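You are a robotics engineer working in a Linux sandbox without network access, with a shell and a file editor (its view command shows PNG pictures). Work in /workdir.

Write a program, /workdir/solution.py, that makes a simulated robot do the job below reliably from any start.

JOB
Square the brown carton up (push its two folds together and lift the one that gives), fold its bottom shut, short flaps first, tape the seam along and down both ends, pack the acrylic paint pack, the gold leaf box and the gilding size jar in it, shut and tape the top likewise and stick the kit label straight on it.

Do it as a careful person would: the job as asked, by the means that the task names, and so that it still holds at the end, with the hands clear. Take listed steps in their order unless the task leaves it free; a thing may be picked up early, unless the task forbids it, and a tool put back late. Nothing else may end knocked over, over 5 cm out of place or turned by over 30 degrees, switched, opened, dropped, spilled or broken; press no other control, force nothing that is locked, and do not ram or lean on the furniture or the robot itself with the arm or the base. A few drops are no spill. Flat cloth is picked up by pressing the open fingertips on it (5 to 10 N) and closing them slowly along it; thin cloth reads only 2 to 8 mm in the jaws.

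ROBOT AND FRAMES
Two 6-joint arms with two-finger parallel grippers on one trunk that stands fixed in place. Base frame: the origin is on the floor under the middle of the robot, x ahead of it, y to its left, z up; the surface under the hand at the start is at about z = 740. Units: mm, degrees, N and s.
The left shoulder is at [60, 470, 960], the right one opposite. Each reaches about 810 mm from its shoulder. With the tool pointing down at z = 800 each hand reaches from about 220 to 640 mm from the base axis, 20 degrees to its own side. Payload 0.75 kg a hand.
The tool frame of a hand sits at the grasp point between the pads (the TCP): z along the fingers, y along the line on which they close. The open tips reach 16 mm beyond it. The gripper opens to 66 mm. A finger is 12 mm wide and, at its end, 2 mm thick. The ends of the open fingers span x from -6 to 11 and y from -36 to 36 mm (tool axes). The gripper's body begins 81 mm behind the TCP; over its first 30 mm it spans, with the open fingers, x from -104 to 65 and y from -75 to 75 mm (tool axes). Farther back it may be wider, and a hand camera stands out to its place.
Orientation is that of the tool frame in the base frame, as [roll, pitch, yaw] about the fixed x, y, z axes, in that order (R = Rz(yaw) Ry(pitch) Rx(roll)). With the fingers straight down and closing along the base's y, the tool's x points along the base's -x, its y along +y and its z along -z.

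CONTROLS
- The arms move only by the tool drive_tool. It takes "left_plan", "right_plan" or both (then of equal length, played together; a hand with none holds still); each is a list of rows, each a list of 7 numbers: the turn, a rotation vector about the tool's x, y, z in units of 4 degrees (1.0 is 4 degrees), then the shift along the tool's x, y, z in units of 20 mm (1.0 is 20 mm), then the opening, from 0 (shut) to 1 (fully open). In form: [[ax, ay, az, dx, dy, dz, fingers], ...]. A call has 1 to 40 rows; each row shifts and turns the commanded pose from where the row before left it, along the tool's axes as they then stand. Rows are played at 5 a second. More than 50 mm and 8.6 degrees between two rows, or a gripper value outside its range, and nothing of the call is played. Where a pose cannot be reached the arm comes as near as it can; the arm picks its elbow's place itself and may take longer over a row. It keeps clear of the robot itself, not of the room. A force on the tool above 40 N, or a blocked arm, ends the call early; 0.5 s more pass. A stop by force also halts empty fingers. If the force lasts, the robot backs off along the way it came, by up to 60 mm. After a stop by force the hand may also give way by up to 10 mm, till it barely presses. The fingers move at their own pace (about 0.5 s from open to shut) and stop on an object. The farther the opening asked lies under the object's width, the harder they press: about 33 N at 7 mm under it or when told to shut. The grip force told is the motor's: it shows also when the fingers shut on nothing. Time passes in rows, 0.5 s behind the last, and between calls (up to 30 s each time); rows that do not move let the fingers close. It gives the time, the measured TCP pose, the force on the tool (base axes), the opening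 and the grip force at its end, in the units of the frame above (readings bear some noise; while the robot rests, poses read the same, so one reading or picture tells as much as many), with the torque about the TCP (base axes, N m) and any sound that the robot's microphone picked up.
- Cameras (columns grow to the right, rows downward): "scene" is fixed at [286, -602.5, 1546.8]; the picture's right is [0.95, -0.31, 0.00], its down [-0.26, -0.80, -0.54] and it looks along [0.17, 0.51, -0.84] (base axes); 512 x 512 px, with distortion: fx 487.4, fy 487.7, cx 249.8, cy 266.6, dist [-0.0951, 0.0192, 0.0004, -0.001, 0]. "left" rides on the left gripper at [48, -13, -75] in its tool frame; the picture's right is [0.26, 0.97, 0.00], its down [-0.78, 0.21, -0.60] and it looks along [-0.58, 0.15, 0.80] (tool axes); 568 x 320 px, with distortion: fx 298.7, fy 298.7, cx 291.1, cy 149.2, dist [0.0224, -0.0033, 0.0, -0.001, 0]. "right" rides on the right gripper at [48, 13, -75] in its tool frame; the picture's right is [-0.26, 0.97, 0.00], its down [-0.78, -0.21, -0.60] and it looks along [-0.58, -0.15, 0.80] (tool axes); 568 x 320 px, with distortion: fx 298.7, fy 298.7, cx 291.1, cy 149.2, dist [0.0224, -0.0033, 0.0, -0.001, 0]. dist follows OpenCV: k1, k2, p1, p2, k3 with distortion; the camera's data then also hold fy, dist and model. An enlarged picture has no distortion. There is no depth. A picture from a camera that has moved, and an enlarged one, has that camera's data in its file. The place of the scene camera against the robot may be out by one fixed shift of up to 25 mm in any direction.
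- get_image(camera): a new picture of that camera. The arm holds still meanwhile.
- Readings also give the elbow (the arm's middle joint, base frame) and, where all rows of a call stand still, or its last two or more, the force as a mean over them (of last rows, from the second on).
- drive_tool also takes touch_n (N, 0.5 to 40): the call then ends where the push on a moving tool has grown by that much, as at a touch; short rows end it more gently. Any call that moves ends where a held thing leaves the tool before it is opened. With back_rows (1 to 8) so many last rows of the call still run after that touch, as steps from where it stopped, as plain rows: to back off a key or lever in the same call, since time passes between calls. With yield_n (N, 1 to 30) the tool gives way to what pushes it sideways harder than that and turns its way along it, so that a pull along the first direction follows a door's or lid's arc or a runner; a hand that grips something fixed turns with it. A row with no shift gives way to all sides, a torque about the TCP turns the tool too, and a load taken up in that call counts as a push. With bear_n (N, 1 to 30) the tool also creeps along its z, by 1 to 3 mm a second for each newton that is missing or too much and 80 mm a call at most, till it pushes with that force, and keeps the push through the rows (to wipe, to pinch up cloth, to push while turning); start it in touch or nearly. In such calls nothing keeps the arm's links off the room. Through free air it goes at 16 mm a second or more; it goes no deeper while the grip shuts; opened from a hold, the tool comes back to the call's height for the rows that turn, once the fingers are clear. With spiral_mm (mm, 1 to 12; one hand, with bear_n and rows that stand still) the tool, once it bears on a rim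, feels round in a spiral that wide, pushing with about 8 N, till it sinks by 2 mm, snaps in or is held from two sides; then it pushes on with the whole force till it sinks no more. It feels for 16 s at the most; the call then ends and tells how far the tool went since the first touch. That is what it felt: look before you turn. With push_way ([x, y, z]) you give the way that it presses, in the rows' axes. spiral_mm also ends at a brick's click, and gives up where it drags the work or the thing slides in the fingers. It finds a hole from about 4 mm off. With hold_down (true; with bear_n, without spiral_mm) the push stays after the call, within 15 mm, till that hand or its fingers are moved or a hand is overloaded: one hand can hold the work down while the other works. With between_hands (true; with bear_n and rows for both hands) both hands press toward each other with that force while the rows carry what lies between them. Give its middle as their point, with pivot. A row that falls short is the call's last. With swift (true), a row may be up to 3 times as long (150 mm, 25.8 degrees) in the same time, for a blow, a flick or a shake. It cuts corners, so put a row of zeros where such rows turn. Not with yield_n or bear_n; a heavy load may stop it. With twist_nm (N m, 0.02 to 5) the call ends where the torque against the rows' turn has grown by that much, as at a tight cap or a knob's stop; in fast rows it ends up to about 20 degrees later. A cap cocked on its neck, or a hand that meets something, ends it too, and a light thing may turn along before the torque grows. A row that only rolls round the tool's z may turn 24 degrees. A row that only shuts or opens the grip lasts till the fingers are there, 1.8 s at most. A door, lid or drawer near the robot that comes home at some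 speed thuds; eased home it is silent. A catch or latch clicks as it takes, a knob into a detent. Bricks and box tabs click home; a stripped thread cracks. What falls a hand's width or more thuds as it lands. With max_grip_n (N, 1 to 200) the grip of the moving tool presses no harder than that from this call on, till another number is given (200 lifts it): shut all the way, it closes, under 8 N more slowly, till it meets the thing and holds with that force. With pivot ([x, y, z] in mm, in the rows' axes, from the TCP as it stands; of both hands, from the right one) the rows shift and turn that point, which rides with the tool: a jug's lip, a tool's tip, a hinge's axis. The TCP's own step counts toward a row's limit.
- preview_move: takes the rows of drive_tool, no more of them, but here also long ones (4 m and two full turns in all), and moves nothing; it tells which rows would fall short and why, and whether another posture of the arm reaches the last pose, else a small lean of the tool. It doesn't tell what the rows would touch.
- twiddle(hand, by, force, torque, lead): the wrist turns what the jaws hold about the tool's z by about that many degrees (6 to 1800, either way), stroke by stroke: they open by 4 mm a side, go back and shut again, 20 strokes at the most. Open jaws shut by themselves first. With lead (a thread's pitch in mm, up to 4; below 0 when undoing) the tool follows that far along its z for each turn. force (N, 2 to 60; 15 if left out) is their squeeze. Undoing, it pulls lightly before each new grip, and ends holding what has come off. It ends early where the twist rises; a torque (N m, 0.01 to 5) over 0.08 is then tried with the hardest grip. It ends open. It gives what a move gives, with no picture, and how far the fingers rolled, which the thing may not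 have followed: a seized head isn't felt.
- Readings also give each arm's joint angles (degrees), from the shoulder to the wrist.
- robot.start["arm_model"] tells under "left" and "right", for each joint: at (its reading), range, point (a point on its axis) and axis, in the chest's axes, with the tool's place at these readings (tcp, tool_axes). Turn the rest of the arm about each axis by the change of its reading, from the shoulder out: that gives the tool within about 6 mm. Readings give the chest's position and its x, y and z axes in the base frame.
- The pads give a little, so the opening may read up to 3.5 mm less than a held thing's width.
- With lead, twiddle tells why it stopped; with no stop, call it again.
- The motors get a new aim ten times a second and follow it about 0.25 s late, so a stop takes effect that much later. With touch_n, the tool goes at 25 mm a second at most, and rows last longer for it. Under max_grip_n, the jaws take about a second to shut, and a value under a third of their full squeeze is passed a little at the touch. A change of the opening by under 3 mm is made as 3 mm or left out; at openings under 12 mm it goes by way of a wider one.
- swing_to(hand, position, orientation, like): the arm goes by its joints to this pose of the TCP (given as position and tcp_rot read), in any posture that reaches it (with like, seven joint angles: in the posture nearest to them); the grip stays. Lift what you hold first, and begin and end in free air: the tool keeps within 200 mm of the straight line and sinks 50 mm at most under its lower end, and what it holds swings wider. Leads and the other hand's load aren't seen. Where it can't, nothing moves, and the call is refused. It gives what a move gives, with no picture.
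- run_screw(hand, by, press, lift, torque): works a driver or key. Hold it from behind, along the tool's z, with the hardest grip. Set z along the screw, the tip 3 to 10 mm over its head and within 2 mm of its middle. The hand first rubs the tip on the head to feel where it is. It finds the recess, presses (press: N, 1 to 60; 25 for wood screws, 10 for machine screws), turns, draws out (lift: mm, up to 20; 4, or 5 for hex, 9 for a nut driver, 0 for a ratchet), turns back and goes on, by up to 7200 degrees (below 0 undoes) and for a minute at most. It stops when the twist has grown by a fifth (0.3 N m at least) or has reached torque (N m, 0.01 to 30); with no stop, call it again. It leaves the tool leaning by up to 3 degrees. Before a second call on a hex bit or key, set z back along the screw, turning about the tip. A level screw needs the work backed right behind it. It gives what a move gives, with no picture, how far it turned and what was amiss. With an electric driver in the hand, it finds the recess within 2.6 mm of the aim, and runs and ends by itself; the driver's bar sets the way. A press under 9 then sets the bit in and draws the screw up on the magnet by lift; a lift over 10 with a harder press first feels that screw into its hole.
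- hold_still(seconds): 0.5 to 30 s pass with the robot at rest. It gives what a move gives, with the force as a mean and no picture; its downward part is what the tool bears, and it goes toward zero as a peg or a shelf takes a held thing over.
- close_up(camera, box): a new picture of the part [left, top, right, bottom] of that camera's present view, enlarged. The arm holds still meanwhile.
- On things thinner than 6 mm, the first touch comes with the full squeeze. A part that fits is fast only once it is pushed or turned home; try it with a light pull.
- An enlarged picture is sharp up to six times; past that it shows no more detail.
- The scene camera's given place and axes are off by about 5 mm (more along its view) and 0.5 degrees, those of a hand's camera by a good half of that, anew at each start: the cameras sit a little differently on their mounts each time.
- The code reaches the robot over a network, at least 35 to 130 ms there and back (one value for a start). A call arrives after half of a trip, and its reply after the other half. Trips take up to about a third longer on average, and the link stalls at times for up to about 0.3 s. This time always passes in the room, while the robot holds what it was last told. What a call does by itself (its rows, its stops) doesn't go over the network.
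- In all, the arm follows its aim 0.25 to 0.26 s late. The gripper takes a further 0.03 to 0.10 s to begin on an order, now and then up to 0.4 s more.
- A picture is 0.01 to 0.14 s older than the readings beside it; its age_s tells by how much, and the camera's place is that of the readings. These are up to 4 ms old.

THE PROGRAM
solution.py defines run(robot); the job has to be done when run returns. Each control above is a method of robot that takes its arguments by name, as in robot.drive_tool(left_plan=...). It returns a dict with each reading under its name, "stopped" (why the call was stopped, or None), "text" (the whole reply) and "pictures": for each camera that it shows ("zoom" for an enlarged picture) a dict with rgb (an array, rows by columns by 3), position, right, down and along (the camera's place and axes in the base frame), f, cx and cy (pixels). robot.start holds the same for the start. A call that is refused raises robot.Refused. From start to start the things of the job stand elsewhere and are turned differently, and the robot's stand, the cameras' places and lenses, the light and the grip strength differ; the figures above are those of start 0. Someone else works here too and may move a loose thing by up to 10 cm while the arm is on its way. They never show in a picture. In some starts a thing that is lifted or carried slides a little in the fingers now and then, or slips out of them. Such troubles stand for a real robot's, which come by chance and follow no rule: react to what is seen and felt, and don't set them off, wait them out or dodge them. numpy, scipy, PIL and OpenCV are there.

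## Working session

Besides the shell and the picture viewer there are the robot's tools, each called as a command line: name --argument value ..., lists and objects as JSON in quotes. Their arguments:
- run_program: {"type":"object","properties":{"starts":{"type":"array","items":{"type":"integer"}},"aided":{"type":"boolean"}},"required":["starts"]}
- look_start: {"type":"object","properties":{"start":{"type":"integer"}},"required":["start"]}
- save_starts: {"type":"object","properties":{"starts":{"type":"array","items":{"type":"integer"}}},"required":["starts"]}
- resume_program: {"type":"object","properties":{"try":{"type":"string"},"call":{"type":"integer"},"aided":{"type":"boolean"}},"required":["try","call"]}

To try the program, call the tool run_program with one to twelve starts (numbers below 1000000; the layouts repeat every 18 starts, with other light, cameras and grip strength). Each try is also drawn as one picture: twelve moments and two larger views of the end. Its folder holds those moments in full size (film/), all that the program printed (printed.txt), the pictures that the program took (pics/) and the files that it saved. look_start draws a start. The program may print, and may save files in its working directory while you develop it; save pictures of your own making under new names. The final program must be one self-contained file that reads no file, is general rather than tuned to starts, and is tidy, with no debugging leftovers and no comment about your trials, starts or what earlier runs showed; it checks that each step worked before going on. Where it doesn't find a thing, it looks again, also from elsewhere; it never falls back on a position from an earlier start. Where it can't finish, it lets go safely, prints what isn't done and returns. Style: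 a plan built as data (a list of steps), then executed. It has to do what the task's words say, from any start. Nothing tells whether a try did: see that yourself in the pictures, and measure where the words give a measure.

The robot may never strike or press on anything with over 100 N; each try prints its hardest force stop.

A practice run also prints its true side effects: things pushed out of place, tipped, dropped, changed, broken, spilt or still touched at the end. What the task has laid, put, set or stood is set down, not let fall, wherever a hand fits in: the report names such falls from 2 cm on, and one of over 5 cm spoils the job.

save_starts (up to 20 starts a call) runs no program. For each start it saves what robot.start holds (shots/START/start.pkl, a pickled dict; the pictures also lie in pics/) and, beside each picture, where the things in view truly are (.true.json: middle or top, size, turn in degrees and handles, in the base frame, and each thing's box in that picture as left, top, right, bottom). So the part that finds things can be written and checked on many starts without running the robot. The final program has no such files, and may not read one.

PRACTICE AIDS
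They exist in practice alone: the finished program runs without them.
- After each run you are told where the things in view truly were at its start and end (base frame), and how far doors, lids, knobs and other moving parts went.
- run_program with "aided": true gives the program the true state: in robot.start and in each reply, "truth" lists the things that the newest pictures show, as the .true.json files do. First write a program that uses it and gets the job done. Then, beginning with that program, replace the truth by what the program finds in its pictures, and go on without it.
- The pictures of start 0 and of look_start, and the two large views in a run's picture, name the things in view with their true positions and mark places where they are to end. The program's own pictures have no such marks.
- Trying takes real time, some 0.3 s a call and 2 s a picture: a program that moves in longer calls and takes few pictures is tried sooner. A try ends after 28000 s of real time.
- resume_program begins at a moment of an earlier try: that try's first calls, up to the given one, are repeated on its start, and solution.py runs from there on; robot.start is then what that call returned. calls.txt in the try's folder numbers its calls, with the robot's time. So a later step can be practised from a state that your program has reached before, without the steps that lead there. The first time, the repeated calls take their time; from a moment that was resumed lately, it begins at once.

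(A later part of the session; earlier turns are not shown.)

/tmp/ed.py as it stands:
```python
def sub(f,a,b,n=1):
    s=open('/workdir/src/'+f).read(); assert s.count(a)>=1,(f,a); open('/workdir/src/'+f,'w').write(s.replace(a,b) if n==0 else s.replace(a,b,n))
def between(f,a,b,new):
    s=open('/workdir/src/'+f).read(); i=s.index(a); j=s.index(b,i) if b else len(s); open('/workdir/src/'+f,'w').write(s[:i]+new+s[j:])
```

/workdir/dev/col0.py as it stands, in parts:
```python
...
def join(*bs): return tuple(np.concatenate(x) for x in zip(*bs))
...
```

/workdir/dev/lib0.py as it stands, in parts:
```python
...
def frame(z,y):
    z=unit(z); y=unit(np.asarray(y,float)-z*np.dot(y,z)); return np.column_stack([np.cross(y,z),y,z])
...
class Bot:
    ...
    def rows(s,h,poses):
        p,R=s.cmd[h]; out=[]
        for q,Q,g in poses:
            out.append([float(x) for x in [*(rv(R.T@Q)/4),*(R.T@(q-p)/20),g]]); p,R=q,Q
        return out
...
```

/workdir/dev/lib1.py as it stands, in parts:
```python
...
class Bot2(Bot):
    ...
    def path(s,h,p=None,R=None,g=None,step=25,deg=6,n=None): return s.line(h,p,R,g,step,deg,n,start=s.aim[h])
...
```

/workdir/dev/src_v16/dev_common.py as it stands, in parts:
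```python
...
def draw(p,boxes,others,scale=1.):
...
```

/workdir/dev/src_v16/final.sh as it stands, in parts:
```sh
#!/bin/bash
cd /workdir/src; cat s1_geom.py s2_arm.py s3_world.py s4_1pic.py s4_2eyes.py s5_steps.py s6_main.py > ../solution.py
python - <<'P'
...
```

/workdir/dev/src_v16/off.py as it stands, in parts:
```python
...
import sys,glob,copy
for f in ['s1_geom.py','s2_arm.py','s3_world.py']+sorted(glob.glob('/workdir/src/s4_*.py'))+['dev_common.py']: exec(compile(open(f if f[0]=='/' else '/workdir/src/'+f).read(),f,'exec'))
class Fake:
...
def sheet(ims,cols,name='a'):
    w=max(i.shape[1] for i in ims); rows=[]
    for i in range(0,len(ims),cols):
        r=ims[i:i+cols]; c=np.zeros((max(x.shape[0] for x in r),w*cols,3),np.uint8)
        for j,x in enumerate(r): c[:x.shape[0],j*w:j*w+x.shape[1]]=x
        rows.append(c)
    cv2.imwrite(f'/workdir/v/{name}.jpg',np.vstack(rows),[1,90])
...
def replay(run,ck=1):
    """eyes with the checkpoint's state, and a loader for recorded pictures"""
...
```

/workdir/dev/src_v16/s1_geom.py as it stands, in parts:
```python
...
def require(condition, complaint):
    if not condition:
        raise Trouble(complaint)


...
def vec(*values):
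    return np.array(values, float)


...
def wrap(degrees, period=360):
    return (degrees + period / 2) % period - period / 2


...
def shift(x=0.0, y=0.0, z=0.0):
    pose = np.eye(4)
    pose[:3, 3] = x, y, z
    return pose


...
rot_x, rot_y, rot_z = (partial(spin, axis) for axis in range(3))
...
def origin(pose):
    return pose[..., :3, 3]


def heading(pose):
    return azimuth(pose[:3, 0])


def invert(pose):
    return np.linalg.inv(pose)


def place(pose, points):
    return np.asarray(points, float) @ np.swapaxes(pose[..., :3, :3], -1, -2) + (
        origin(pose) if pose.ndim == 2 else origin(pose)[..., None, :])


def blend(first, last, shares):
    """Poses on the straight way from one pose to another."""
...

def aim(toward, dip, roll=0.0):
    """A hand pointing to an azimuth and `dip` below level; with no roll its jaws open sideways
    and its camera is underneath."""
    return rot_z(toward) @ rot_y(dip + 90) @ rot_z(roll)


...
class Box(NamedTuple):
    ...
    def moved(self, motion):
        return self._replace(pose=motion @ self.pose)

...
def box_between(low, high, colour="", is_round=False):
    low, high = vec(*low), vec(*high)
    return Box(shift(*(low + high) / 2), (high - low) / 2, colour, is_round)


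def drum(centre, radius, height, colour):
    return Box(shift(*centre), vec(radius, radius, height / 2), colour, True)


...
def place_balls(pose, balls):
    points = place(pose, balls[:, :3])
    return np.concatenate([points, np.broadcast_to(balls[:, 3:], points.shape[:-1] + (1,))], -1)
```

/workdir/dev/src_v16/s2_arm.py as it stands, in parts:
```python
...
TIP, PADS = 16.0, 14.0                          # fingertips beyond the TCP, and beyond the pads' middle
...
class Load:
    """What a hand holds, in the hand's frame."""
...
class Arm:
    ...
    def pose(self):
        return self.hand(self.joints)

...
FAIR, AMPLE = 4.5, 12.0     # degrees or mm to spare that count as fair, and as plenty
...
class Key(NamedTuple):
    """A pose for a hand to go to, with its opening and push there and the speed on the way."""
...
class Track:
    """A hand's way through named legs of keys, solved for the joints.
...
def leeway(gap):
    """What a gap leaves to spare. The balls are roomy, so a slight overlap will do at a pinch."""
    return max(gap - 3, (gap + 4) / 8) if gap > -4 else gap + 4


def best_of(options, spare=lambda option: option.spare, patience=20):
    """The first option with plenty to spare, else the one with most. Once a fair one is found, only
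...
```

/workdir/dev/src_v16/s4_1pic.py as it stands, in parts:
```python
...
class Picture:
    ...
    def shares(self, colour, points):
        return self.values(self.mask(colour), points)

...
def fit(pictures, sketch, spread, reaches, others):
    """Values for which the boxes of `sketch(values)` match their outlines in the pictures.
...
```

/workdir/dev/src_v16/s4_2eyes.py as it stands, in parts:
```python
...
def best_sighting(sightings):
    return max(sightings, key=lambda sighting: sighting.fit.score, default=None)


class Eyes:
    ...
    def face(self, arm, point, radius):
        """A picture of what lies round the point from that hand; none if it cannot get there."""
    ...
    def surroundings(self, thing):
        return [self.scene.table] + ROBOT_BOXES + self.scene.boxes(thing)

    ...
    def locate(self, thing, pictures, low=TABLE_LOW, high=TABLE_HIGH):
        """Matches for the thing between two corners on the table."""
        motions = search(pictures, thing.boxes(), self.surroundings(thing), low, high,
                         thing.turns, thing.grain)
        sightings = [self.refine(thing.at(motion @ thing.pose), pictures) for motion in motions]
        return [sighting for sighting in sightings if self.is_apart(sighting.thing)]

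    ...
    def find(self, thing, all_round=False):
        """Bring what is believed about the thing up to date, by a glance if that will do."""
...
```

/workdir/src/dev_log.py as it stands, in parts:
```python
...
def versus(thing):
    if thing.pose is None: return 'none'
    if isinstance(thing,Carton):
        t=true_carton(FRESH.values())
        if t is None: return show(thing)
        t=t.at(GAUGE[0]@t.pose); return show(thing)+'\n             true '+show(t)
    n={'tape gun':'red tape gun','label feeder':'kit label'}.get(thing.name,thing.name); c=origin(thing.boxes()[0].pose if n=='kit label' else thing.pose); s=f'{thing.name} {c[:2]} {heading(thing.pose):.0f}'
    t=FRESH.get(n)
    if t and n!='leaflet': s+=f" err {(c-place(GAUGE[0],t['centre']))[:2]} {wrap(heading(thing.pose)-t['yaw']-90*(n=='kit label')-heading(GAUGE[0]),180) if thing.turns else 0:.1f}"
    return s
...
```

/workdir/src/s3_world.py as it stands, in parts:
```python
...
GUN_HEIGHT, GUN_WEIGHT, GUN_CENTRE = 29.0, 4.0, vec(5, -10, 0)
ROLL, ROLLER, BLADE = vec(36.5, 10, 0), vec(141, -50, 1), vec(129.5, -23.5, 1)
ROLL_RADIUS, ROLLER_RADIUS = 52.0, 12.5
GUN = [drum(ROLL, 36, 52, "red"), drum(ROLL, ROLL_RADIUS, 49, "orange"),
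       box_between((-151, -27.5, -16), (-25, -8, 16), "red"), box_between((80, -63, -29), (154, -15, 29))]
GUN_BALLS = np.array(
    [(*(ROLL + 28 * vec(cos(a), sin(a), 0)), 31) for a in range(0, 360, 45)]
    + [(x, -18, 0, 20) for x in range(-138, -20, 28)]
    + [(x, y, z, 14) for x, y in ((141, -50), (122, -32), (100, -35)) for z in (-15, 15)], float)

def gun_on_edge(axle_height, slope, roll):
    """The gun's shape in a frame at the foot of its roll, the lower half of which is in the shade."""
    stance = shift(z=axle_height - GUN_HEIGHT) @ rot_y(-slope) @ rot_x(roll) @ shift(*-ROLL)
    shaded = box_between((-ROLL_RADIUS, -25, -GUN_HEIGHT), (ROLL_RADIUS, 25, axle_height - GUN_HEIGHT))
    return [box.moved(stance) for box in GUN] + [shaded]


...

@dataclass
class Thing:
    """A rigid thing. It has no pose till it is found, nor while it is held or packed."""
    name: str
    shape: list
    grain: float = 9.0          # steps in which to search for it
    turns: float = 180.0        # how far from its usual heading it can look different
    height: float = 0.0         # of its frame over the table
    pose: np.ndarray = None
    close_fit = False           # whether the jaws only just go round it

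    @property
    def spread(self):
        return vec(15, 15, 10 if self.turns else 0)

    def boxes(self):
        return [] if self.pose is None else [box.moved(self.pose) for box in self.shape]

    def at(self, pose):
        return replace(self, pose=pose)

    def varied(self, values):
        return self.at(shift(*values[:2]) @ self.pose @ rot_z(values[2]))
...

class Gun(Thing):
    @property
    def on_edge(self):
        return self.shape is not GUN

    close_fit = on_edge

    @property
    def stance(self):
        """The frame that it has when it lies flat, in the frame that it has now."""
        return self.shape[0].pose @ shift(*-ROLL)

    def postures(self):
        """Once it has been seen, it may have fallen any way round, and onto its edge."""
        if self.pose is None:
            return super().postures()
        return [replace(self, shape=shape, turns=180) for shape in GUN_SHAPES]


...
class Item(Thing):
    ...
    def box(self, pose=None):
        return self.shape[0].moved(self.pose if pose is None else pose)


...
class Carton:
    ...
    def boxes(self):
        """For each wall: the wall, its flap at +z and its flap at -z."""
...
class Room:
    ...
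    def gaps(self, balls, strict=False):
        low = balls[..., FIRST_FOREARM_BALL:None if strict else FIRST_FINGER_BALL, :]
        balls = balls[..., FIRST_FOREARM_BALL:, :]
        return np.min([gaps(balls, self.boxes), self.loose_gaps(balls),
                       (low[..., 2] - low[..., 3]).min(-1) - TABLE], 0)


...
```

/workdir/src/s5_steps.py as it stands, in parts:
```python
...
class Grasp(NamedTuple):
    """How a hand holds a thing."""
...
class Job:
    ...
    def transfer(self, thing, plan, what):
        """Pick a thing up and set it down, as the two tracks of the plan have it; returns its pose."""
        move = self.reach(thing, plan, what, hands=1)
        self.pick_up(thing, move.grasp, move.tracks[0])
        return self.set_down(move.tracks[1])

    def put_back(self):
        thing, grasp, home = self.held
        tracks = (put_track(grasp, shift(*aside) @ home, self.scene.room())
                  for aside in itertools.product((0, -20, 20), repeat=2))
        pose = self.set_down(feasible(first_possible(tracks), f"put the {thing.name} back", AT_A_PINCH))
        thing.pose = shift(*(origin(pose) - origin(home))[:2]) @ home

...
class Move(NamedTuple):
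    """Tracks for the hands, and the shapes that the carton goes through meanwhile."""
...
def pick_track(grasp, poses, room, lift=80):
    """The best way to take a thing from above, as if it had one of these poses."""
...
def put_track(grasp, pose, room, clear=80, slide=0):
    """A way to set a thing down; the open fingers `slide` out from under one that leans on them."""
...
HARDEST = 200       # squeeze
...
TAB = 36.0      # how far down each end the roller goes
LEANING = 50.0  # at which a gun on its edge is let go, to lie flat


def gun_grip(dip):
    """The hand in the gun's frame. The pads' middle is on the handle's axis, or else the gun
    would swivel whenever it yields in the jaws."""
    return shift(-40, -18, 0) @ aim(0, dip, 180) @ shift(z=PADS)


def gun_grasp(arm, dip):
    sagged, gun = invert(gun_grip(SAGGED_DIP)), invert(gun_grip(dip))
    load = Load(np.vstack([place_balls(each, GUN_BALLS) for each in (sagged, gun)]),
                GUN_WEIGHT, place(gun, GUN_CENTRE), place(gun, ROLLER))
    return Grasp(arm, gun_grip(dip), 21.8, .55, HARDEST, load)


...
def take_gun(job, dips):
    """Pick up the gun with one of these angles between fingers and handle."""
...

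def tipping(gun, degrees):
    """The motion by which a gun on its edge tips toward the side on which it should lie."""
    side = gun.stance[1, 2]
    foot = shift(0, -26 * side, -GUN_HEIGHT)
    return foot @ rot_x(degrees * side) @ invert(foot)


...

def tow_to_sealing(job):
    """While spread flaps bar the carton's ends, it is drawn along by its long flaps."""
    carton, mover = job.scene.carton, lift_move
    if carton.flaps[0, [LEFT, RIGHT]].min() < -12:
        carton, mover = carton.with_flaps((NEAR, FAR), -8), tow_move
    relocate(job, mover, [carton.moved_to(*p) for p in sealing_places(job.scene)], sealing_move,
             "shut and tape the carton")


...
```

View /workdir/v/a.jpg

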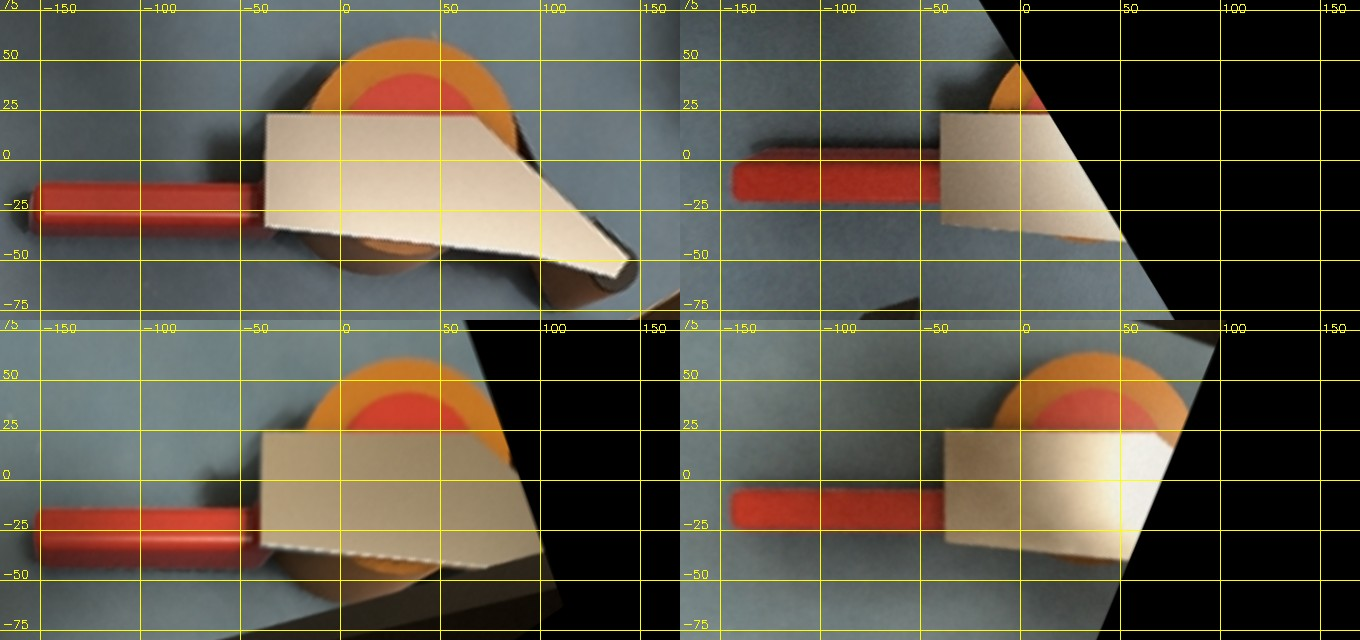

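```bash
cd /workdir; cat > /tmp/e2.py <<'E'
import sys; sys.path.insert(0,'/tmp')
from ed import sub, between
between('s3_world.py','GUN = [drum(ROLL','GUN_BALLS','''GUN = [drum(ROLL, 36, 52, "red"), drum(ROLL, ROLL_RADIUS, 49, "orange"),
       box_between((-151, -27.5, -16), (-25, -8, 16), "red"), box_between((80, -63, -29), (154, -15, 29))]
''')
between('s3_world.py','def gun_on_edge','@dataclass\nclass Thing','''def gun_posture(axle_height, slope, roll):
    """The frame and the shape of a fallen gun, in a level frame under its roll. On an edge, the roll's
    lower half is in the shade. Face down, the back plate hides the hub, so the handle comes first."""
    stance = shift(z=axle_height - GUN_HEIGHT) @ rot_y(-slope) @ rot_x(roll) @ shift(*-ROLL)
    hub, tape, handle, nose = (box.moved(stance) for box in GUN)
    if roll == 180:
        return stance, [handle, hub, tape, nose, box_between((-39, -44, -29), (92, 24, -27)).moved(stance)]
    shaded = box_between((-ROLL_RADIUS, -25, -GUN_HEIGHT), (ROLL_RADIUS, 25, axle_height - GUN_HEIGHT))
    return stance, [hub, tape, handle, nose, shaded]


# It lies flat, or it rests on the end of its handle and on its roll's rim, its roller or its roll's face.
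GUN_POSTURES = ((shift(), GUN), gun_posture(ROLL_RADIUS, 21, -90), gun_posture(60, 7, 90),
                gun_posture(29.5, 4, 180))


''')
between('s3_world.py','class Gun(Thing):','@dataclass\nclass Item','''@dataclass
class Gun(Thing):
    stance: np.ndarray = field(default_factory=shift)     # its own frame, in that of its posture

    @property
    def is_flat(self):
        return self.stance[2, 2] > .5

    @property
    def on_edge(self):
        return abs(self.stance[2, 2]) < .5

    close_fit = on_edge

    def postures(self):
        """Once it has been seen, it may have fallen any way round and any way up."""
        if self.pose is None:
            return super().postures()
        return [replace(self, stance=stance, shape=shape, turns=180) for stance, shape in GUN_POSTURES]


''')
sub('s1_geom.py','''def aim(toward''','''def about(point, turn):
    return shift(*point) @ turn @ shift(*-point)


def aim(toward''')
sub('s5_steps.py','''LEANING = 50.0  # at which a gun on its edge is let go, to lie flat
''','''BUTT, NOSE = vec(-128, -18, -4), vec(153, -50, -27)     # about which the gun is turned over
''')
sub('s5_steps.py','''def gun_grip(dip):
    """The hand in the gun's frame. The pads' middle is on the handle's axis, or else the gun
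    would swivel whenever it yields in the jaws."""
    return shift(-40, -18, 0) @ aim(0, dip, 180) @ shift(z=PADS)
''','''def gun_grip(dip, spot=(-40, -18, 0), roll=180):
    """The hand in the gun's frame. The pads' middle is on the handle's axis, or else the gun
    would swivel whenever it yields in the jaws."""
    return shift(*spot) @ aim(0, dip, roll) @ shift(z=PADS)
''')
between('s5_steps.py','def tipping(gun','def tow_to_sealing','''def spots_near(pose):
    return [shift(x, y) @ pose @ rot_z(turn)
            for y, x, turn in itertools.product((0, -60, 60, -120, 120), (0, -40, 40), (0, -30))]


def toppling_move(job, home):
    """Take a gun that stands on its edge by the roll, and set it down near its place, leaning far over."""
    gun = job.scene.gun
    room, side = job.scene.room(gun), gun.stance[1, 2]
    leaning = about(vec(0, -26 * side, -GUN_HEIGHT), rot_x(50 * side))

    def option(dip, turn):
        grip = shift(*place(gun.stance, ROLL) + (-28, -1.5 * side, 10 * side)) @ aim(0, dip, turn)
        held = invert(grip) @ gun.stance
        grasp = Grasp(job.right, grip, 53, 1.0, HARDEST,
                      Load(place_balls(held, GUN_BALLS), GUN_WEIGHT, place(held, GUN_CENTRE)))
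        put = best_of(put_track(grasp, spot @ leaning, room, slide=105)
                      for spot in spots_near(home @ shift(ROLL[0], 80 * side)))
        return Move((pick_track(grasp, [gun.pose], room), put), grasp=grasp)

    return best_of(itertools.starmap(option, itertools.product((90, 70, 110, 50, 130), (0, 180))))


def overturning_move(job, home):
    """Take a gun that lies face down by the end of its handle. It swivels in the jaws as it is drawn
    up to hang, and again as it is laid down near its place, nose first and the right way up."""
    gun, lift, slants = job.scene.gun, 300, np.linspace(72, 0, 9)
    room, lifted = job.scene.room(gun), shift(z=lift) @ gun.pose @ gun.stance @ about(BUTT, rot_y(-90))

    def laying(pick, grasp, roll, spot):
        def key(pose, dip, opening=0, **how):
            return Key(pose @ gun_grip(dip, BUTT, roll), opening, **how)

        way = [spot @ shift(slant / 2) @ about(NOSE, rot_y(slant)) for slant in slants]
        hanging = shift(z=40) @ way[0] @ about(BUTT, rot_y(90 - slants[0]))
        legs = {"near": [key(lifted, 0), key(hanging, 0), key(hanging, -40)],
                "down": [key(pose, 50 - slant, pace=10) for pose, slant in zip(way, slants)],
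                "open": [key(spot, 50, .5, rows=3)], "leave": [key(shift(z=90) @ spot, 50, .5, pace=15)]}
        swept = place_balls(np.vstack([blend(lifted, hanging, np.linspace(0, 1, 9)), way]), GUN_BALLS)
        return Move((pick, Track(grasp.arm, legs, room, start=pick.rows[-1], load=grasp.load)),
                    limit=min(AMPLE, leeway(gaps(swept, room.boxes).min())), grasp=grasp)

    def option(dip, roll):
        grasp = gun_grasp(job.right, dip)._replace(pose=gun.stance @ gun_grip(-dip, BUTT, roll),
                                                   load=Load(weight=GUN_WEIGHT))
        pick = pick_track(grasp, [gun.pose], room, lift)
        if pick.spare <= 0:
            return Move((pick,))
        return best_of(laying(pick, grasp, roll, spot) for spot in spots_near(home))

    return best_of(itertools.starmap(option, itertools.product((90, 70, 110, 50, 130), (180, 0))))


def righting_move(job, home):
    gun = job.scene.gun
    require(not gun.is_flat, "the tape gun has fallen over")
    return (toppling_move if gun.on_edge else overturning_move)(job, home)


def return_gun(job):
    """A gun that has slipped out of the hand is laid flat and taken back to its place."""
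    gun, home = job.scene.gun, job.homes.get(job.scene.gun.name)
    if home is None:
        return
    job.eyes.find(gun)
    if not gun.is_flat:
        butt = place(job.transfer(gun, lambda: righting_move(job, home), "lay the tape gun flat") @ gun.stance, BUTT)
        gun.pose = shift(*(butt - place(home, BUTT))[:2]) @ home
        (gun.stance, gun.shape), job.homes[gun.name] = GUN_POSTURES[0], home
        job.eyes.find(gun)
        require(gun.is_flat, "the tape gun has not come to lie flat")
    take_gun(job, (55, 44, 70, 85, 100))
    job.put_back()


''')
E
python /tmp/e2.py; grep -n "shift(\*[a-z_A-Z]*) @ .* @ shift(\*-" src/s*.py | cut -c1-170; export OMP_NUM_THREADS=1 OPENBLAS_NUM_THREADS=1
cat > /tmp/t2.py <<'E'
exec(open('/workdir/src/off.py').read())
ims=[]
for run,lo,hi in (('119_start3010',342,360),('119_start3006',259,277),('119_start3020',278,296),('119_start3008',341,359),('119_start3011',203,221)):
    E,pics,S=replay(run,99); t=S['truth']['red tape gun']; G=S['gauge']@shift(*t['centre'])@rot_z(t['yaw']); g=E.scene.gun
    P=pics(lo,hi); out=[]
    for po in g.postures():
        t0=time.time(); b=best_sighting(E.locate(po,P))
        if b:
            own=b.thing.pose@b.thing.stance; out.append(f'{b.fit.matched}/{b.fit.shown} d{b.fit.doubt:.1f} e{(origin(own)-origin(G))[:2]} {wrap(heading(own)-heading(G)):.0f}')
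        else: out.append('-')
    print(run,len(P),' | '.join(out),flush=True)
    if b: ims+= [draw(p,b.thing.boxes(),E.surroundings(g)) for p in P if np.isfinite(p.shares('red',origin(b.thing.boxes()[0].pose)[None,None])).any()][:3]
sheet([cv2.resize(i,(568,320)) for i in ims],3)
E
python /tmp/t2.py
```

```text
src/s1_geom.py:126:    return shift(*point) @ turn @ shift(*-point)
src/s5_steps.py:321:        way.append(shift(*there) @ rot_z(np.degrees(turn)) @ shift(*-here) @ way[-1])
119_start3010 11 67/817 d1.4 e[ 22.2 -88.2] 144 | 99/496 d2.1 e[  59.6 -101. ] -2 | 101/562 d2.5 e[ 55.6 -98. ] -2 | 418/478 d0.6 e[0.7 0.2] 1
119_start3006 10 - | 61/332 d1.9 e[  57.2 -109.3] -17 | 66/382 d2.4 e[ 55.4 -99.7] -2 | 278/319 d0.7 e[ 0.3 -0.1] 0
119_start3020 10 - | 62/379 d1.8 e[ 96.3 -81.1] 4 | 46/446 d2.8 e[ 70.1 -52.1] 2 | 200/403 d0.9 e[17.4 27.8] 6
119_start3008 11 - | 43/236 d3.2 e[29.3 44.8] -18 | 67/298 d1.1 e[ 6.4 29.1] -13 | 95/254 d1.1 e[ 5.6 15.7] 4
119_start3011 9 28/225 d2.3 e[90.8 10.4] -41 | 44/155 d4.4 e[ 6.1 25.5] -19 | 38/171 d6.3 e[15.2  5.1] -15 | 113/183 d0.8 e[-0.9  2.5] 0
```

View /workdir/v/a.jpg

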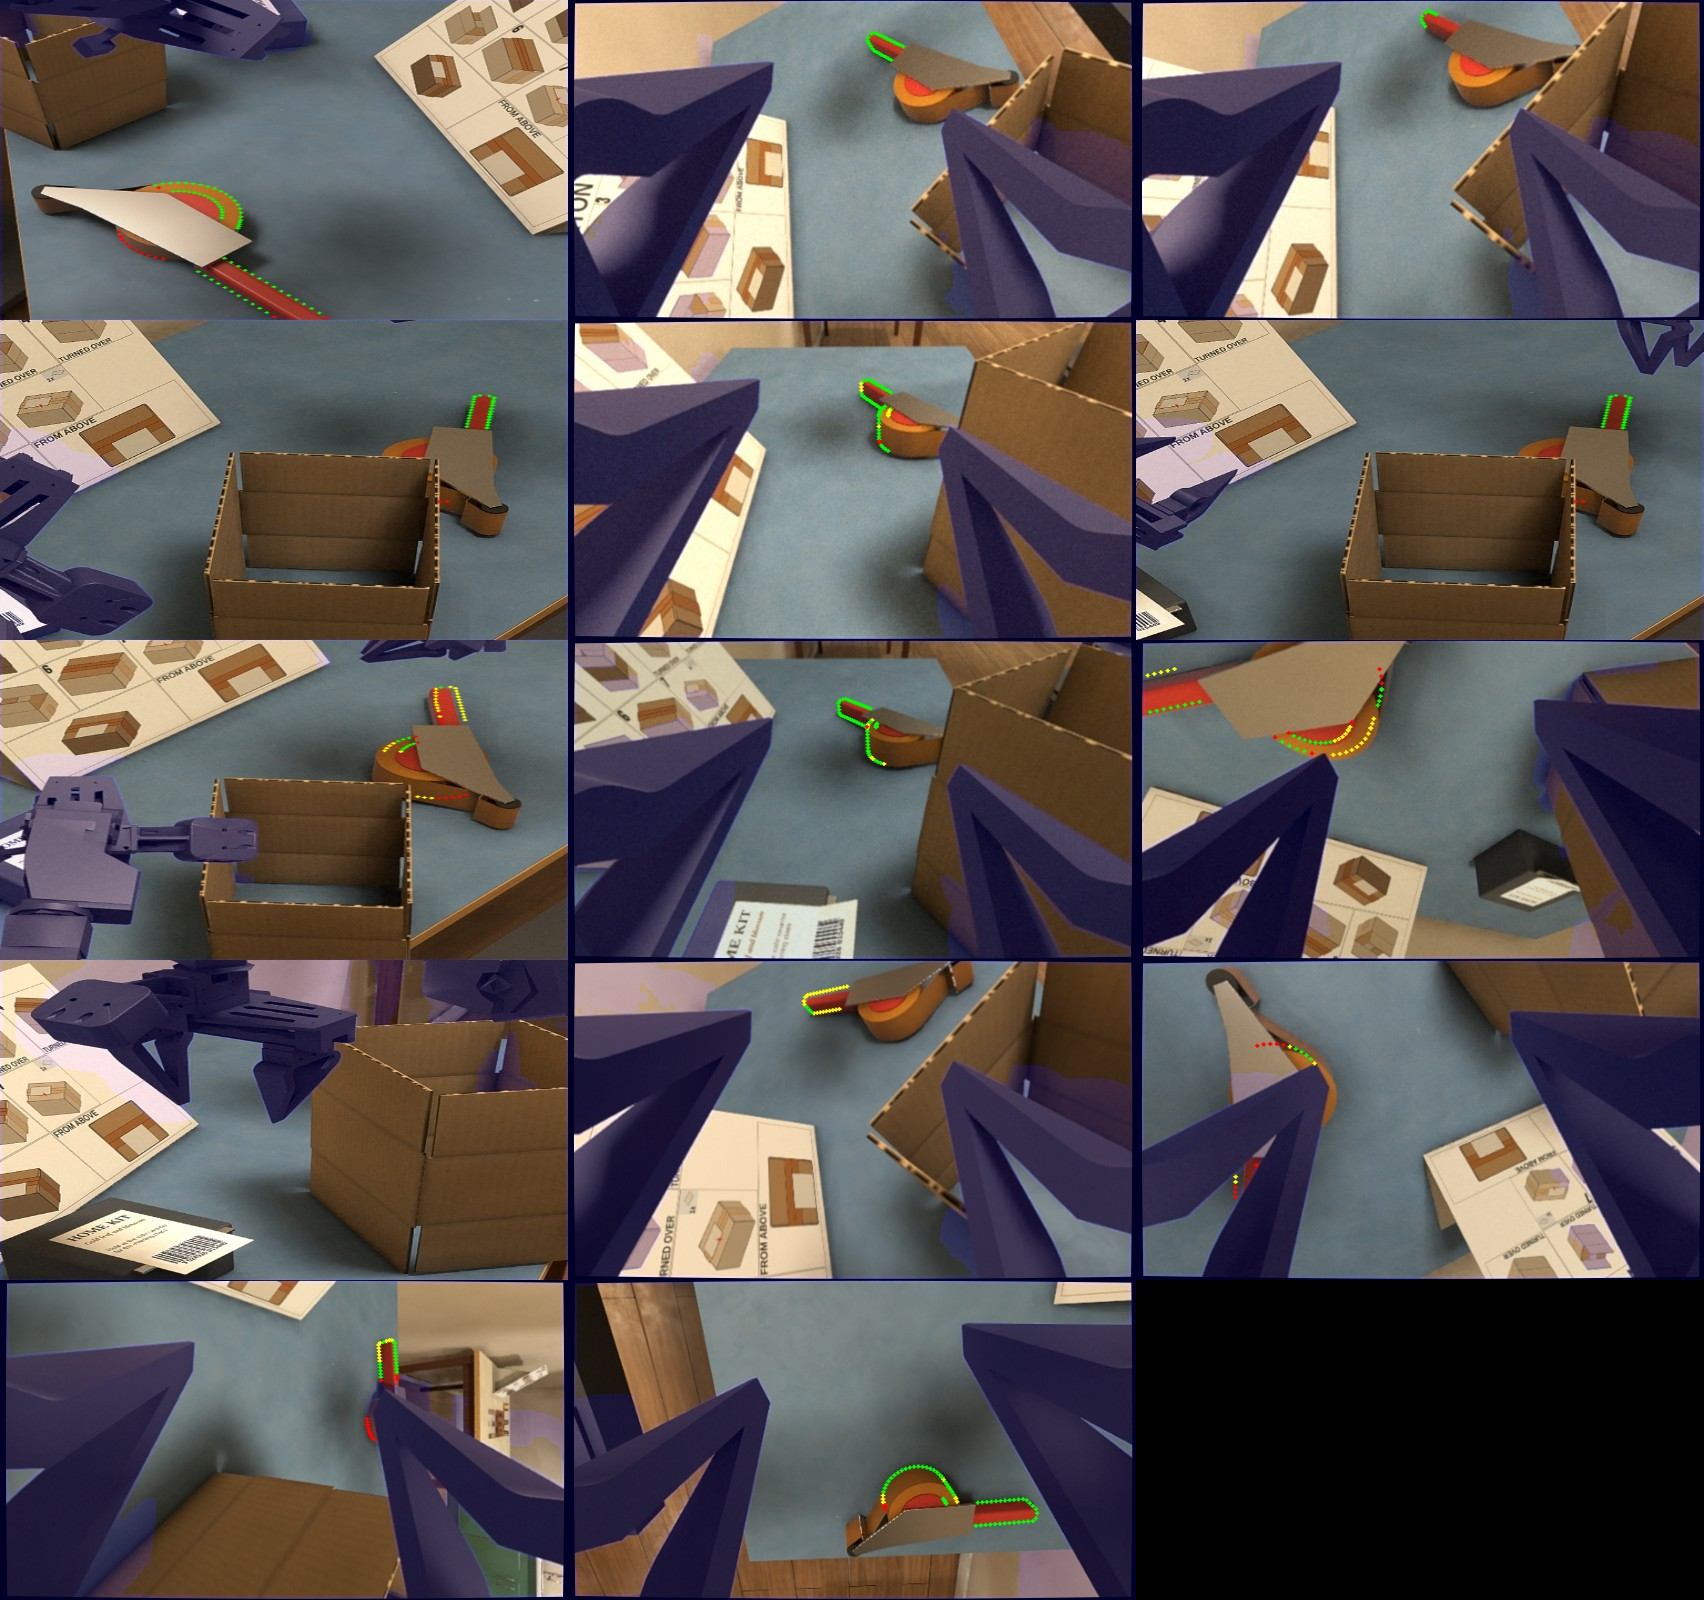

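```bash
cd /workdir/src; wc -l s*.py; cat final.sh; cat build.sh; cat ../dev/p1.py
```

```text
   200 s1_geom.py
   508 s2_arm.py
   317 s3_world.py
   332 s4_1pic.py
   313 s4_2eyes.py
  1266 s5_steps.py
   160 s6_main.py
  3096 total
#!/bin/bash
cd /workdir/src; cat s1_geom.py s2_arm.py s3_world.py s4_1pic.py s4_2eyes.py s5_steps.py s6_main.py > ../solution.py
python - <<'P'
import ast,re,collections
src=open('/workdir/solution.py').read(); t=ast.parse(src)
words=collections.Counter(re.findall(r'[A-Za-z_]\w*',src))
names=set()
for n in ast.walk(t):
    if isinstance(n,(ast.FunctionDef,ast.ClassDef)): names.add(n.name)
    elif isinstance(n,ast.Name) and isinstance(n.ctx,ast.Store): names.add(n.id)
    elif isinstance(n,ast.alias): names.add(n.asname or n.name)
    elif isinstance(n,ast.arg): names.add(n.arg)
    elif isinstance(n,ast.Attribute) and isinstance(n.ctx,ast.Store): names.add(n.attr)
print('lines',src.count('\n'),'longest',max(map(len,src.splitlines())),'once:',sorted(n for n in names if words[n]==1))
P
#!/bin/bash
# build.sh 'json cfg' extra files...
cd /workdir/src; echo "$1" > cfg.json; shift
cat s1_geom.py s2_arm.py s3_world.py s4_*.py s5_*.py s6_main.py dev_common.py dev_log.py "$@" > ../solution.py
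python -m py_compile ../solution.py
python - <<'P'
import json,pickle
c=json.load(open('cfg.json'))
if c.get('from'): print('resume',c['from'],pickle.load(open(f"/workdir/runs/{c['from']}/ck{c['first']:02d}.pkl",'rb'))['n'])
P

def prepare(job,robot):
    for a in job.rig.arms:
        a.take_reading(robot.start); a.row[6]=a.width/JAWS; a.start_afresh()
    job.homes['tape gun']=job.scene.gun.pose
```

```bash
cd /workdir/src; diff ../dev/src_v16/s3_world.py s3_world.py; diff ../dev/src_v16/s4_2eyes.py s4_2eyes.py; diff ../dev/src_v16/s5_steps.py s5_steps.py; diff ../dev/src_v16/s6_main.py s6_main.py; diff ../dev/src_v16/s4_1pic.py s4_1pic.py; diff ../dev/src_v16/s1_geom.py s1_geom.py;  diff ../dev/src_v16/s2_arm.py s2_arm.py
```

```text
35,37c35,50
< # It can also stand on its roll and the end of its handle; the roll's lower half is then in the shade.
< ON_EDGE = shift(z=ROLL_RADIUS - GUN_HEIGHT) @ rot_y(-21) @ rot_x(-90) @ shift(*-ROLL)
< GUN_ON_EDGE = [box.moved(ON_EDGE) for box in GUN] + [box_between((-52, -25, -GUN_HEIGHT), (52, 25, 23))]
---
> 
> 
> def gun_posture(axle_height, slope, roll):
>     """The frame and the shape of a fallen gun, in a level frame under its roll. On an edge, the roll's
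>     lower half is in the shade. Face down, the back plate hides the hub, so the handle comes first."""
>     stance = shift(z=axle_height - GUN_HEIGHT) @ rot_y(-slope) @ rot_x(roll) @ shift(*-ROLL)
>     hub, tape, handle, nose = (box.moved(stance) for box in GUN)
>     if roll == 180:
>         return stance, [handle, hub, tape, nose, box_between((-39, -44, -29), (92, 24, -27)).moved(stance)]
>     shaded = box_between((-ROLL_RADIUS, -25, -GUN_HEIGHT), (ROLL_RADIUS, 25, axle_height - GUN_HEIGHT))
>     return stance, [hub, tape, handle, nose, shaded]
> 
> 
> # It lies flat, or it rests on the end of its handle and on its roll's rim, its roller or its roll's face.
> GUN_POSTURES = ((shift(), GUN), gun_posture(ROLL_RADIUS, 21, -90), gun_posture(60, 7, 90),
>                 gun_posture(29.5, 4, 180))
72a86
> @dataclass
73a88,93
>     stance: np.ndarray = field(default_factory=shift)     # its own frame, in that of its posture
> 
>     @property
>     def is_flat(self):
>         return self.stance[2, 2] > .5
> 
76c96
<         return self.shape is not GUN
---
>         return abs(self.stance[2, 2]) < .5
81c101
<         """Once it has been seen, it may have fallen any way round, and onto its edge."""
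---
>         """Once it has been seen, it may have fallen any way round and any way up."""
84c104
<         return [replace(self, shape=shape, turns=180) for shape in (GUN, GUN_ON_EDGE)]
---
>         return [replace(self, stance=stance, shape=shape, turns=180) for stance, shape in GUN_POSTURES]
795a796
> BUTT, NOSE = vec(-128, -18, -4), vec(153, -50, -27)     # about which the gun is turned over
798c799
< def gun_grip(dip):
---
> def gun_grip(dip, spot=(-40, -18, 0), roll=180):
801c802
<     return shift(-40, -18, 0) @ aim(0, dip, 180) @ shift(z=PADS)
---
>     return shift(*spot) @ aim(0, dip, roll) @ shift(z=PADS)
963a965,969
> def spots_near(pose):
>     return [shift(x, y) @ pose @ rot_z(turn)
>             for y, x, turn in itertools.product((0, -60, 60, -120, 120), (0, -40, 40), (0, -30))]
> 
> 
966,970c972,974
<     gun, foot = job.scene.gun, shift(0, -26, -GUN_HEIGHT)
<     require(gun.on_edge, "the tape gun has fallen over")
<     room, leaning = job.scene.room(gun), foot @ rot_x(50) @ invert(foot)
<     spots = [shift(x, y) @ home @ shift(ROLL[0], 80) @ rot_z(turn)
<              for y, x, turn in itertools.product((0, -60, 60, -120, 120), (0, -40, 40), (0, -30))]
---
>     gun = job.scene.gun
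>     room, side = job.scene.room(gun), gun.stance[1, 2]
>     leaning = about(vec(0, -26 * side, -GUN_HEIGHT), rot_x(50 * side))
973,975c977,979
<         grip = shift(-28, -1.5, 62 - GUN_HEIGHT) @ aim(0, dip, turn)
<         held = invert(grip) @ ON_EDGE
<         grasp = Grasp(job.right, grip, 54, 1.0, HARDEST,
---
>         grip = shift(*place(gun.stance, ROLL) + (-28, -1.5 * side, 10 * side)) @ aim(0, dip, turn)
>         held = invert(grip) @ gun.stance
>         grasp = Grasp(job.right, grip, 53, 1.0, HARDEST,
977c981,982
<         put = best_of(put_track(grasp, spot @ leaning, room, slide=105) for spot in spots)
---
>         put = best_of(put_track(grasp, spot @ leaning, room, slide=105)
>                       for spot in spots_near(home @ shift(ROLL[0], 80 * side)))
982a988,1023
> def overturning_move(job, home):
>     """Take a gun that lies face down by the end of its handle. It swivels in the jaws as it is drawn
>     up to hang, and again as it is laid down near its place, nose first and the right way up."""
>     gun, lift, slants = job.scene.gun, 300, np.linspace(72, 0, 9)
>     room, lifted = job.scene.room(gun), shift(z=lift) @ gun.pose @ gun.stance @ about(BUTT, rot_y(-90))
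> 
>     def laying(pick, grasp, roll, spot):
>         def key(pose, dip, opening=0, **how):
>             return Key(pose @ gun_grip(dip, BUTT, roll), opening, **how)
> 
>         way = [spot @ shift(slant / 2) @ about(NOSE, rot_y(slant)) for slant in slants]
>         hanging = shift(z=40) @ way[0] @ about(BUTT, rot_y(90 - slants[0]))
>         legs = {"near": [key(lifted, 0), key(hanging, 0), key(hanging, -40)],
>                 "down": [key(pose, 50 - slant, pace=10) for pose, slant in zip(way, slants)],
>                 "open": [key(spot, 50, .5, rows=3)], "leave": [key(shift(z=90) @ spot, 50, .5, pace=15)]}
>         swept = place_balls(np.vstack([blend(lifted, hanging, np.linspace(0, 1, 9)), way]), GUN_BALLS)
>         return Move((pick, Track(grasp.arm, legs, room, start=pick.rows[-1], load=grasp.load)),
>                     limit=min(AMPLE, leeway(gaps(swept, room.boxes).min())), grasp=grasp)
> 
>     def option(dip, roll):
>         grasp = gun_grasp(job.right, dip)._replace(pose=gun.stance @ gun_grip(-dip, BUTT, roll),
>                                                    load=Load(weight=GUN_WEIGHT))
>         pick = pick_track(grasp, [gun.pose], room, lift)
>         if pick.spare <= 0:
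>             return Move((pick,))
>         return best_of(laying(pick, grasp, roll, spot) for spot in spots_near(home))
> 
>     return best_of(itertools.starmap(option, itertools.product((90, 70, 110, 50, 130), (180, 0))))
> 
> 
> def righting_move(job, home):
>     gun = job.scene.gun
>     require(not gun.is_flat, "the tape gun has fallen over")
>     return (toppling_move if gun.on_edge else overturning_move)(job, home)
> 
> 
989,992c1030,1033
<     if gun.on_edge:
<         pose = job.transfer(gun, lambda: toppling_move(job, home), "lay the tape gun flat")
<         gun.pose = shift(*place(pose, (-ROLL[0], 0, 40))[:2], TABLE + GUN_HEIGHT) @ rot_z(heading(pose) - 21)
<         gun.shape, job.homes[gun.name] = GUN, home
---
>     if not gun.is_flat:
>         butt = place(job.transfer(gun, lambda: righting_move(job, home), "lay the tape gun flat") @ gun.stance, BUTT)
>         gun.pose = shift(*(butt - place(home, BUTT))[:2]) @ home
>         (gun.stance, gun.shape), job.homes[gun.name] = GUN_POSTURES[0], home
994c1035
<         require(not gun.on_edge, "the tape gun has not come to lie flat")
---
>         require(gun.is_flat, "the tape gun has not come to lie flat")
124a125,128
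> def about(point, turn):
>     return shift(*point) @ turn @ shift(*-point)
> 
> 
```

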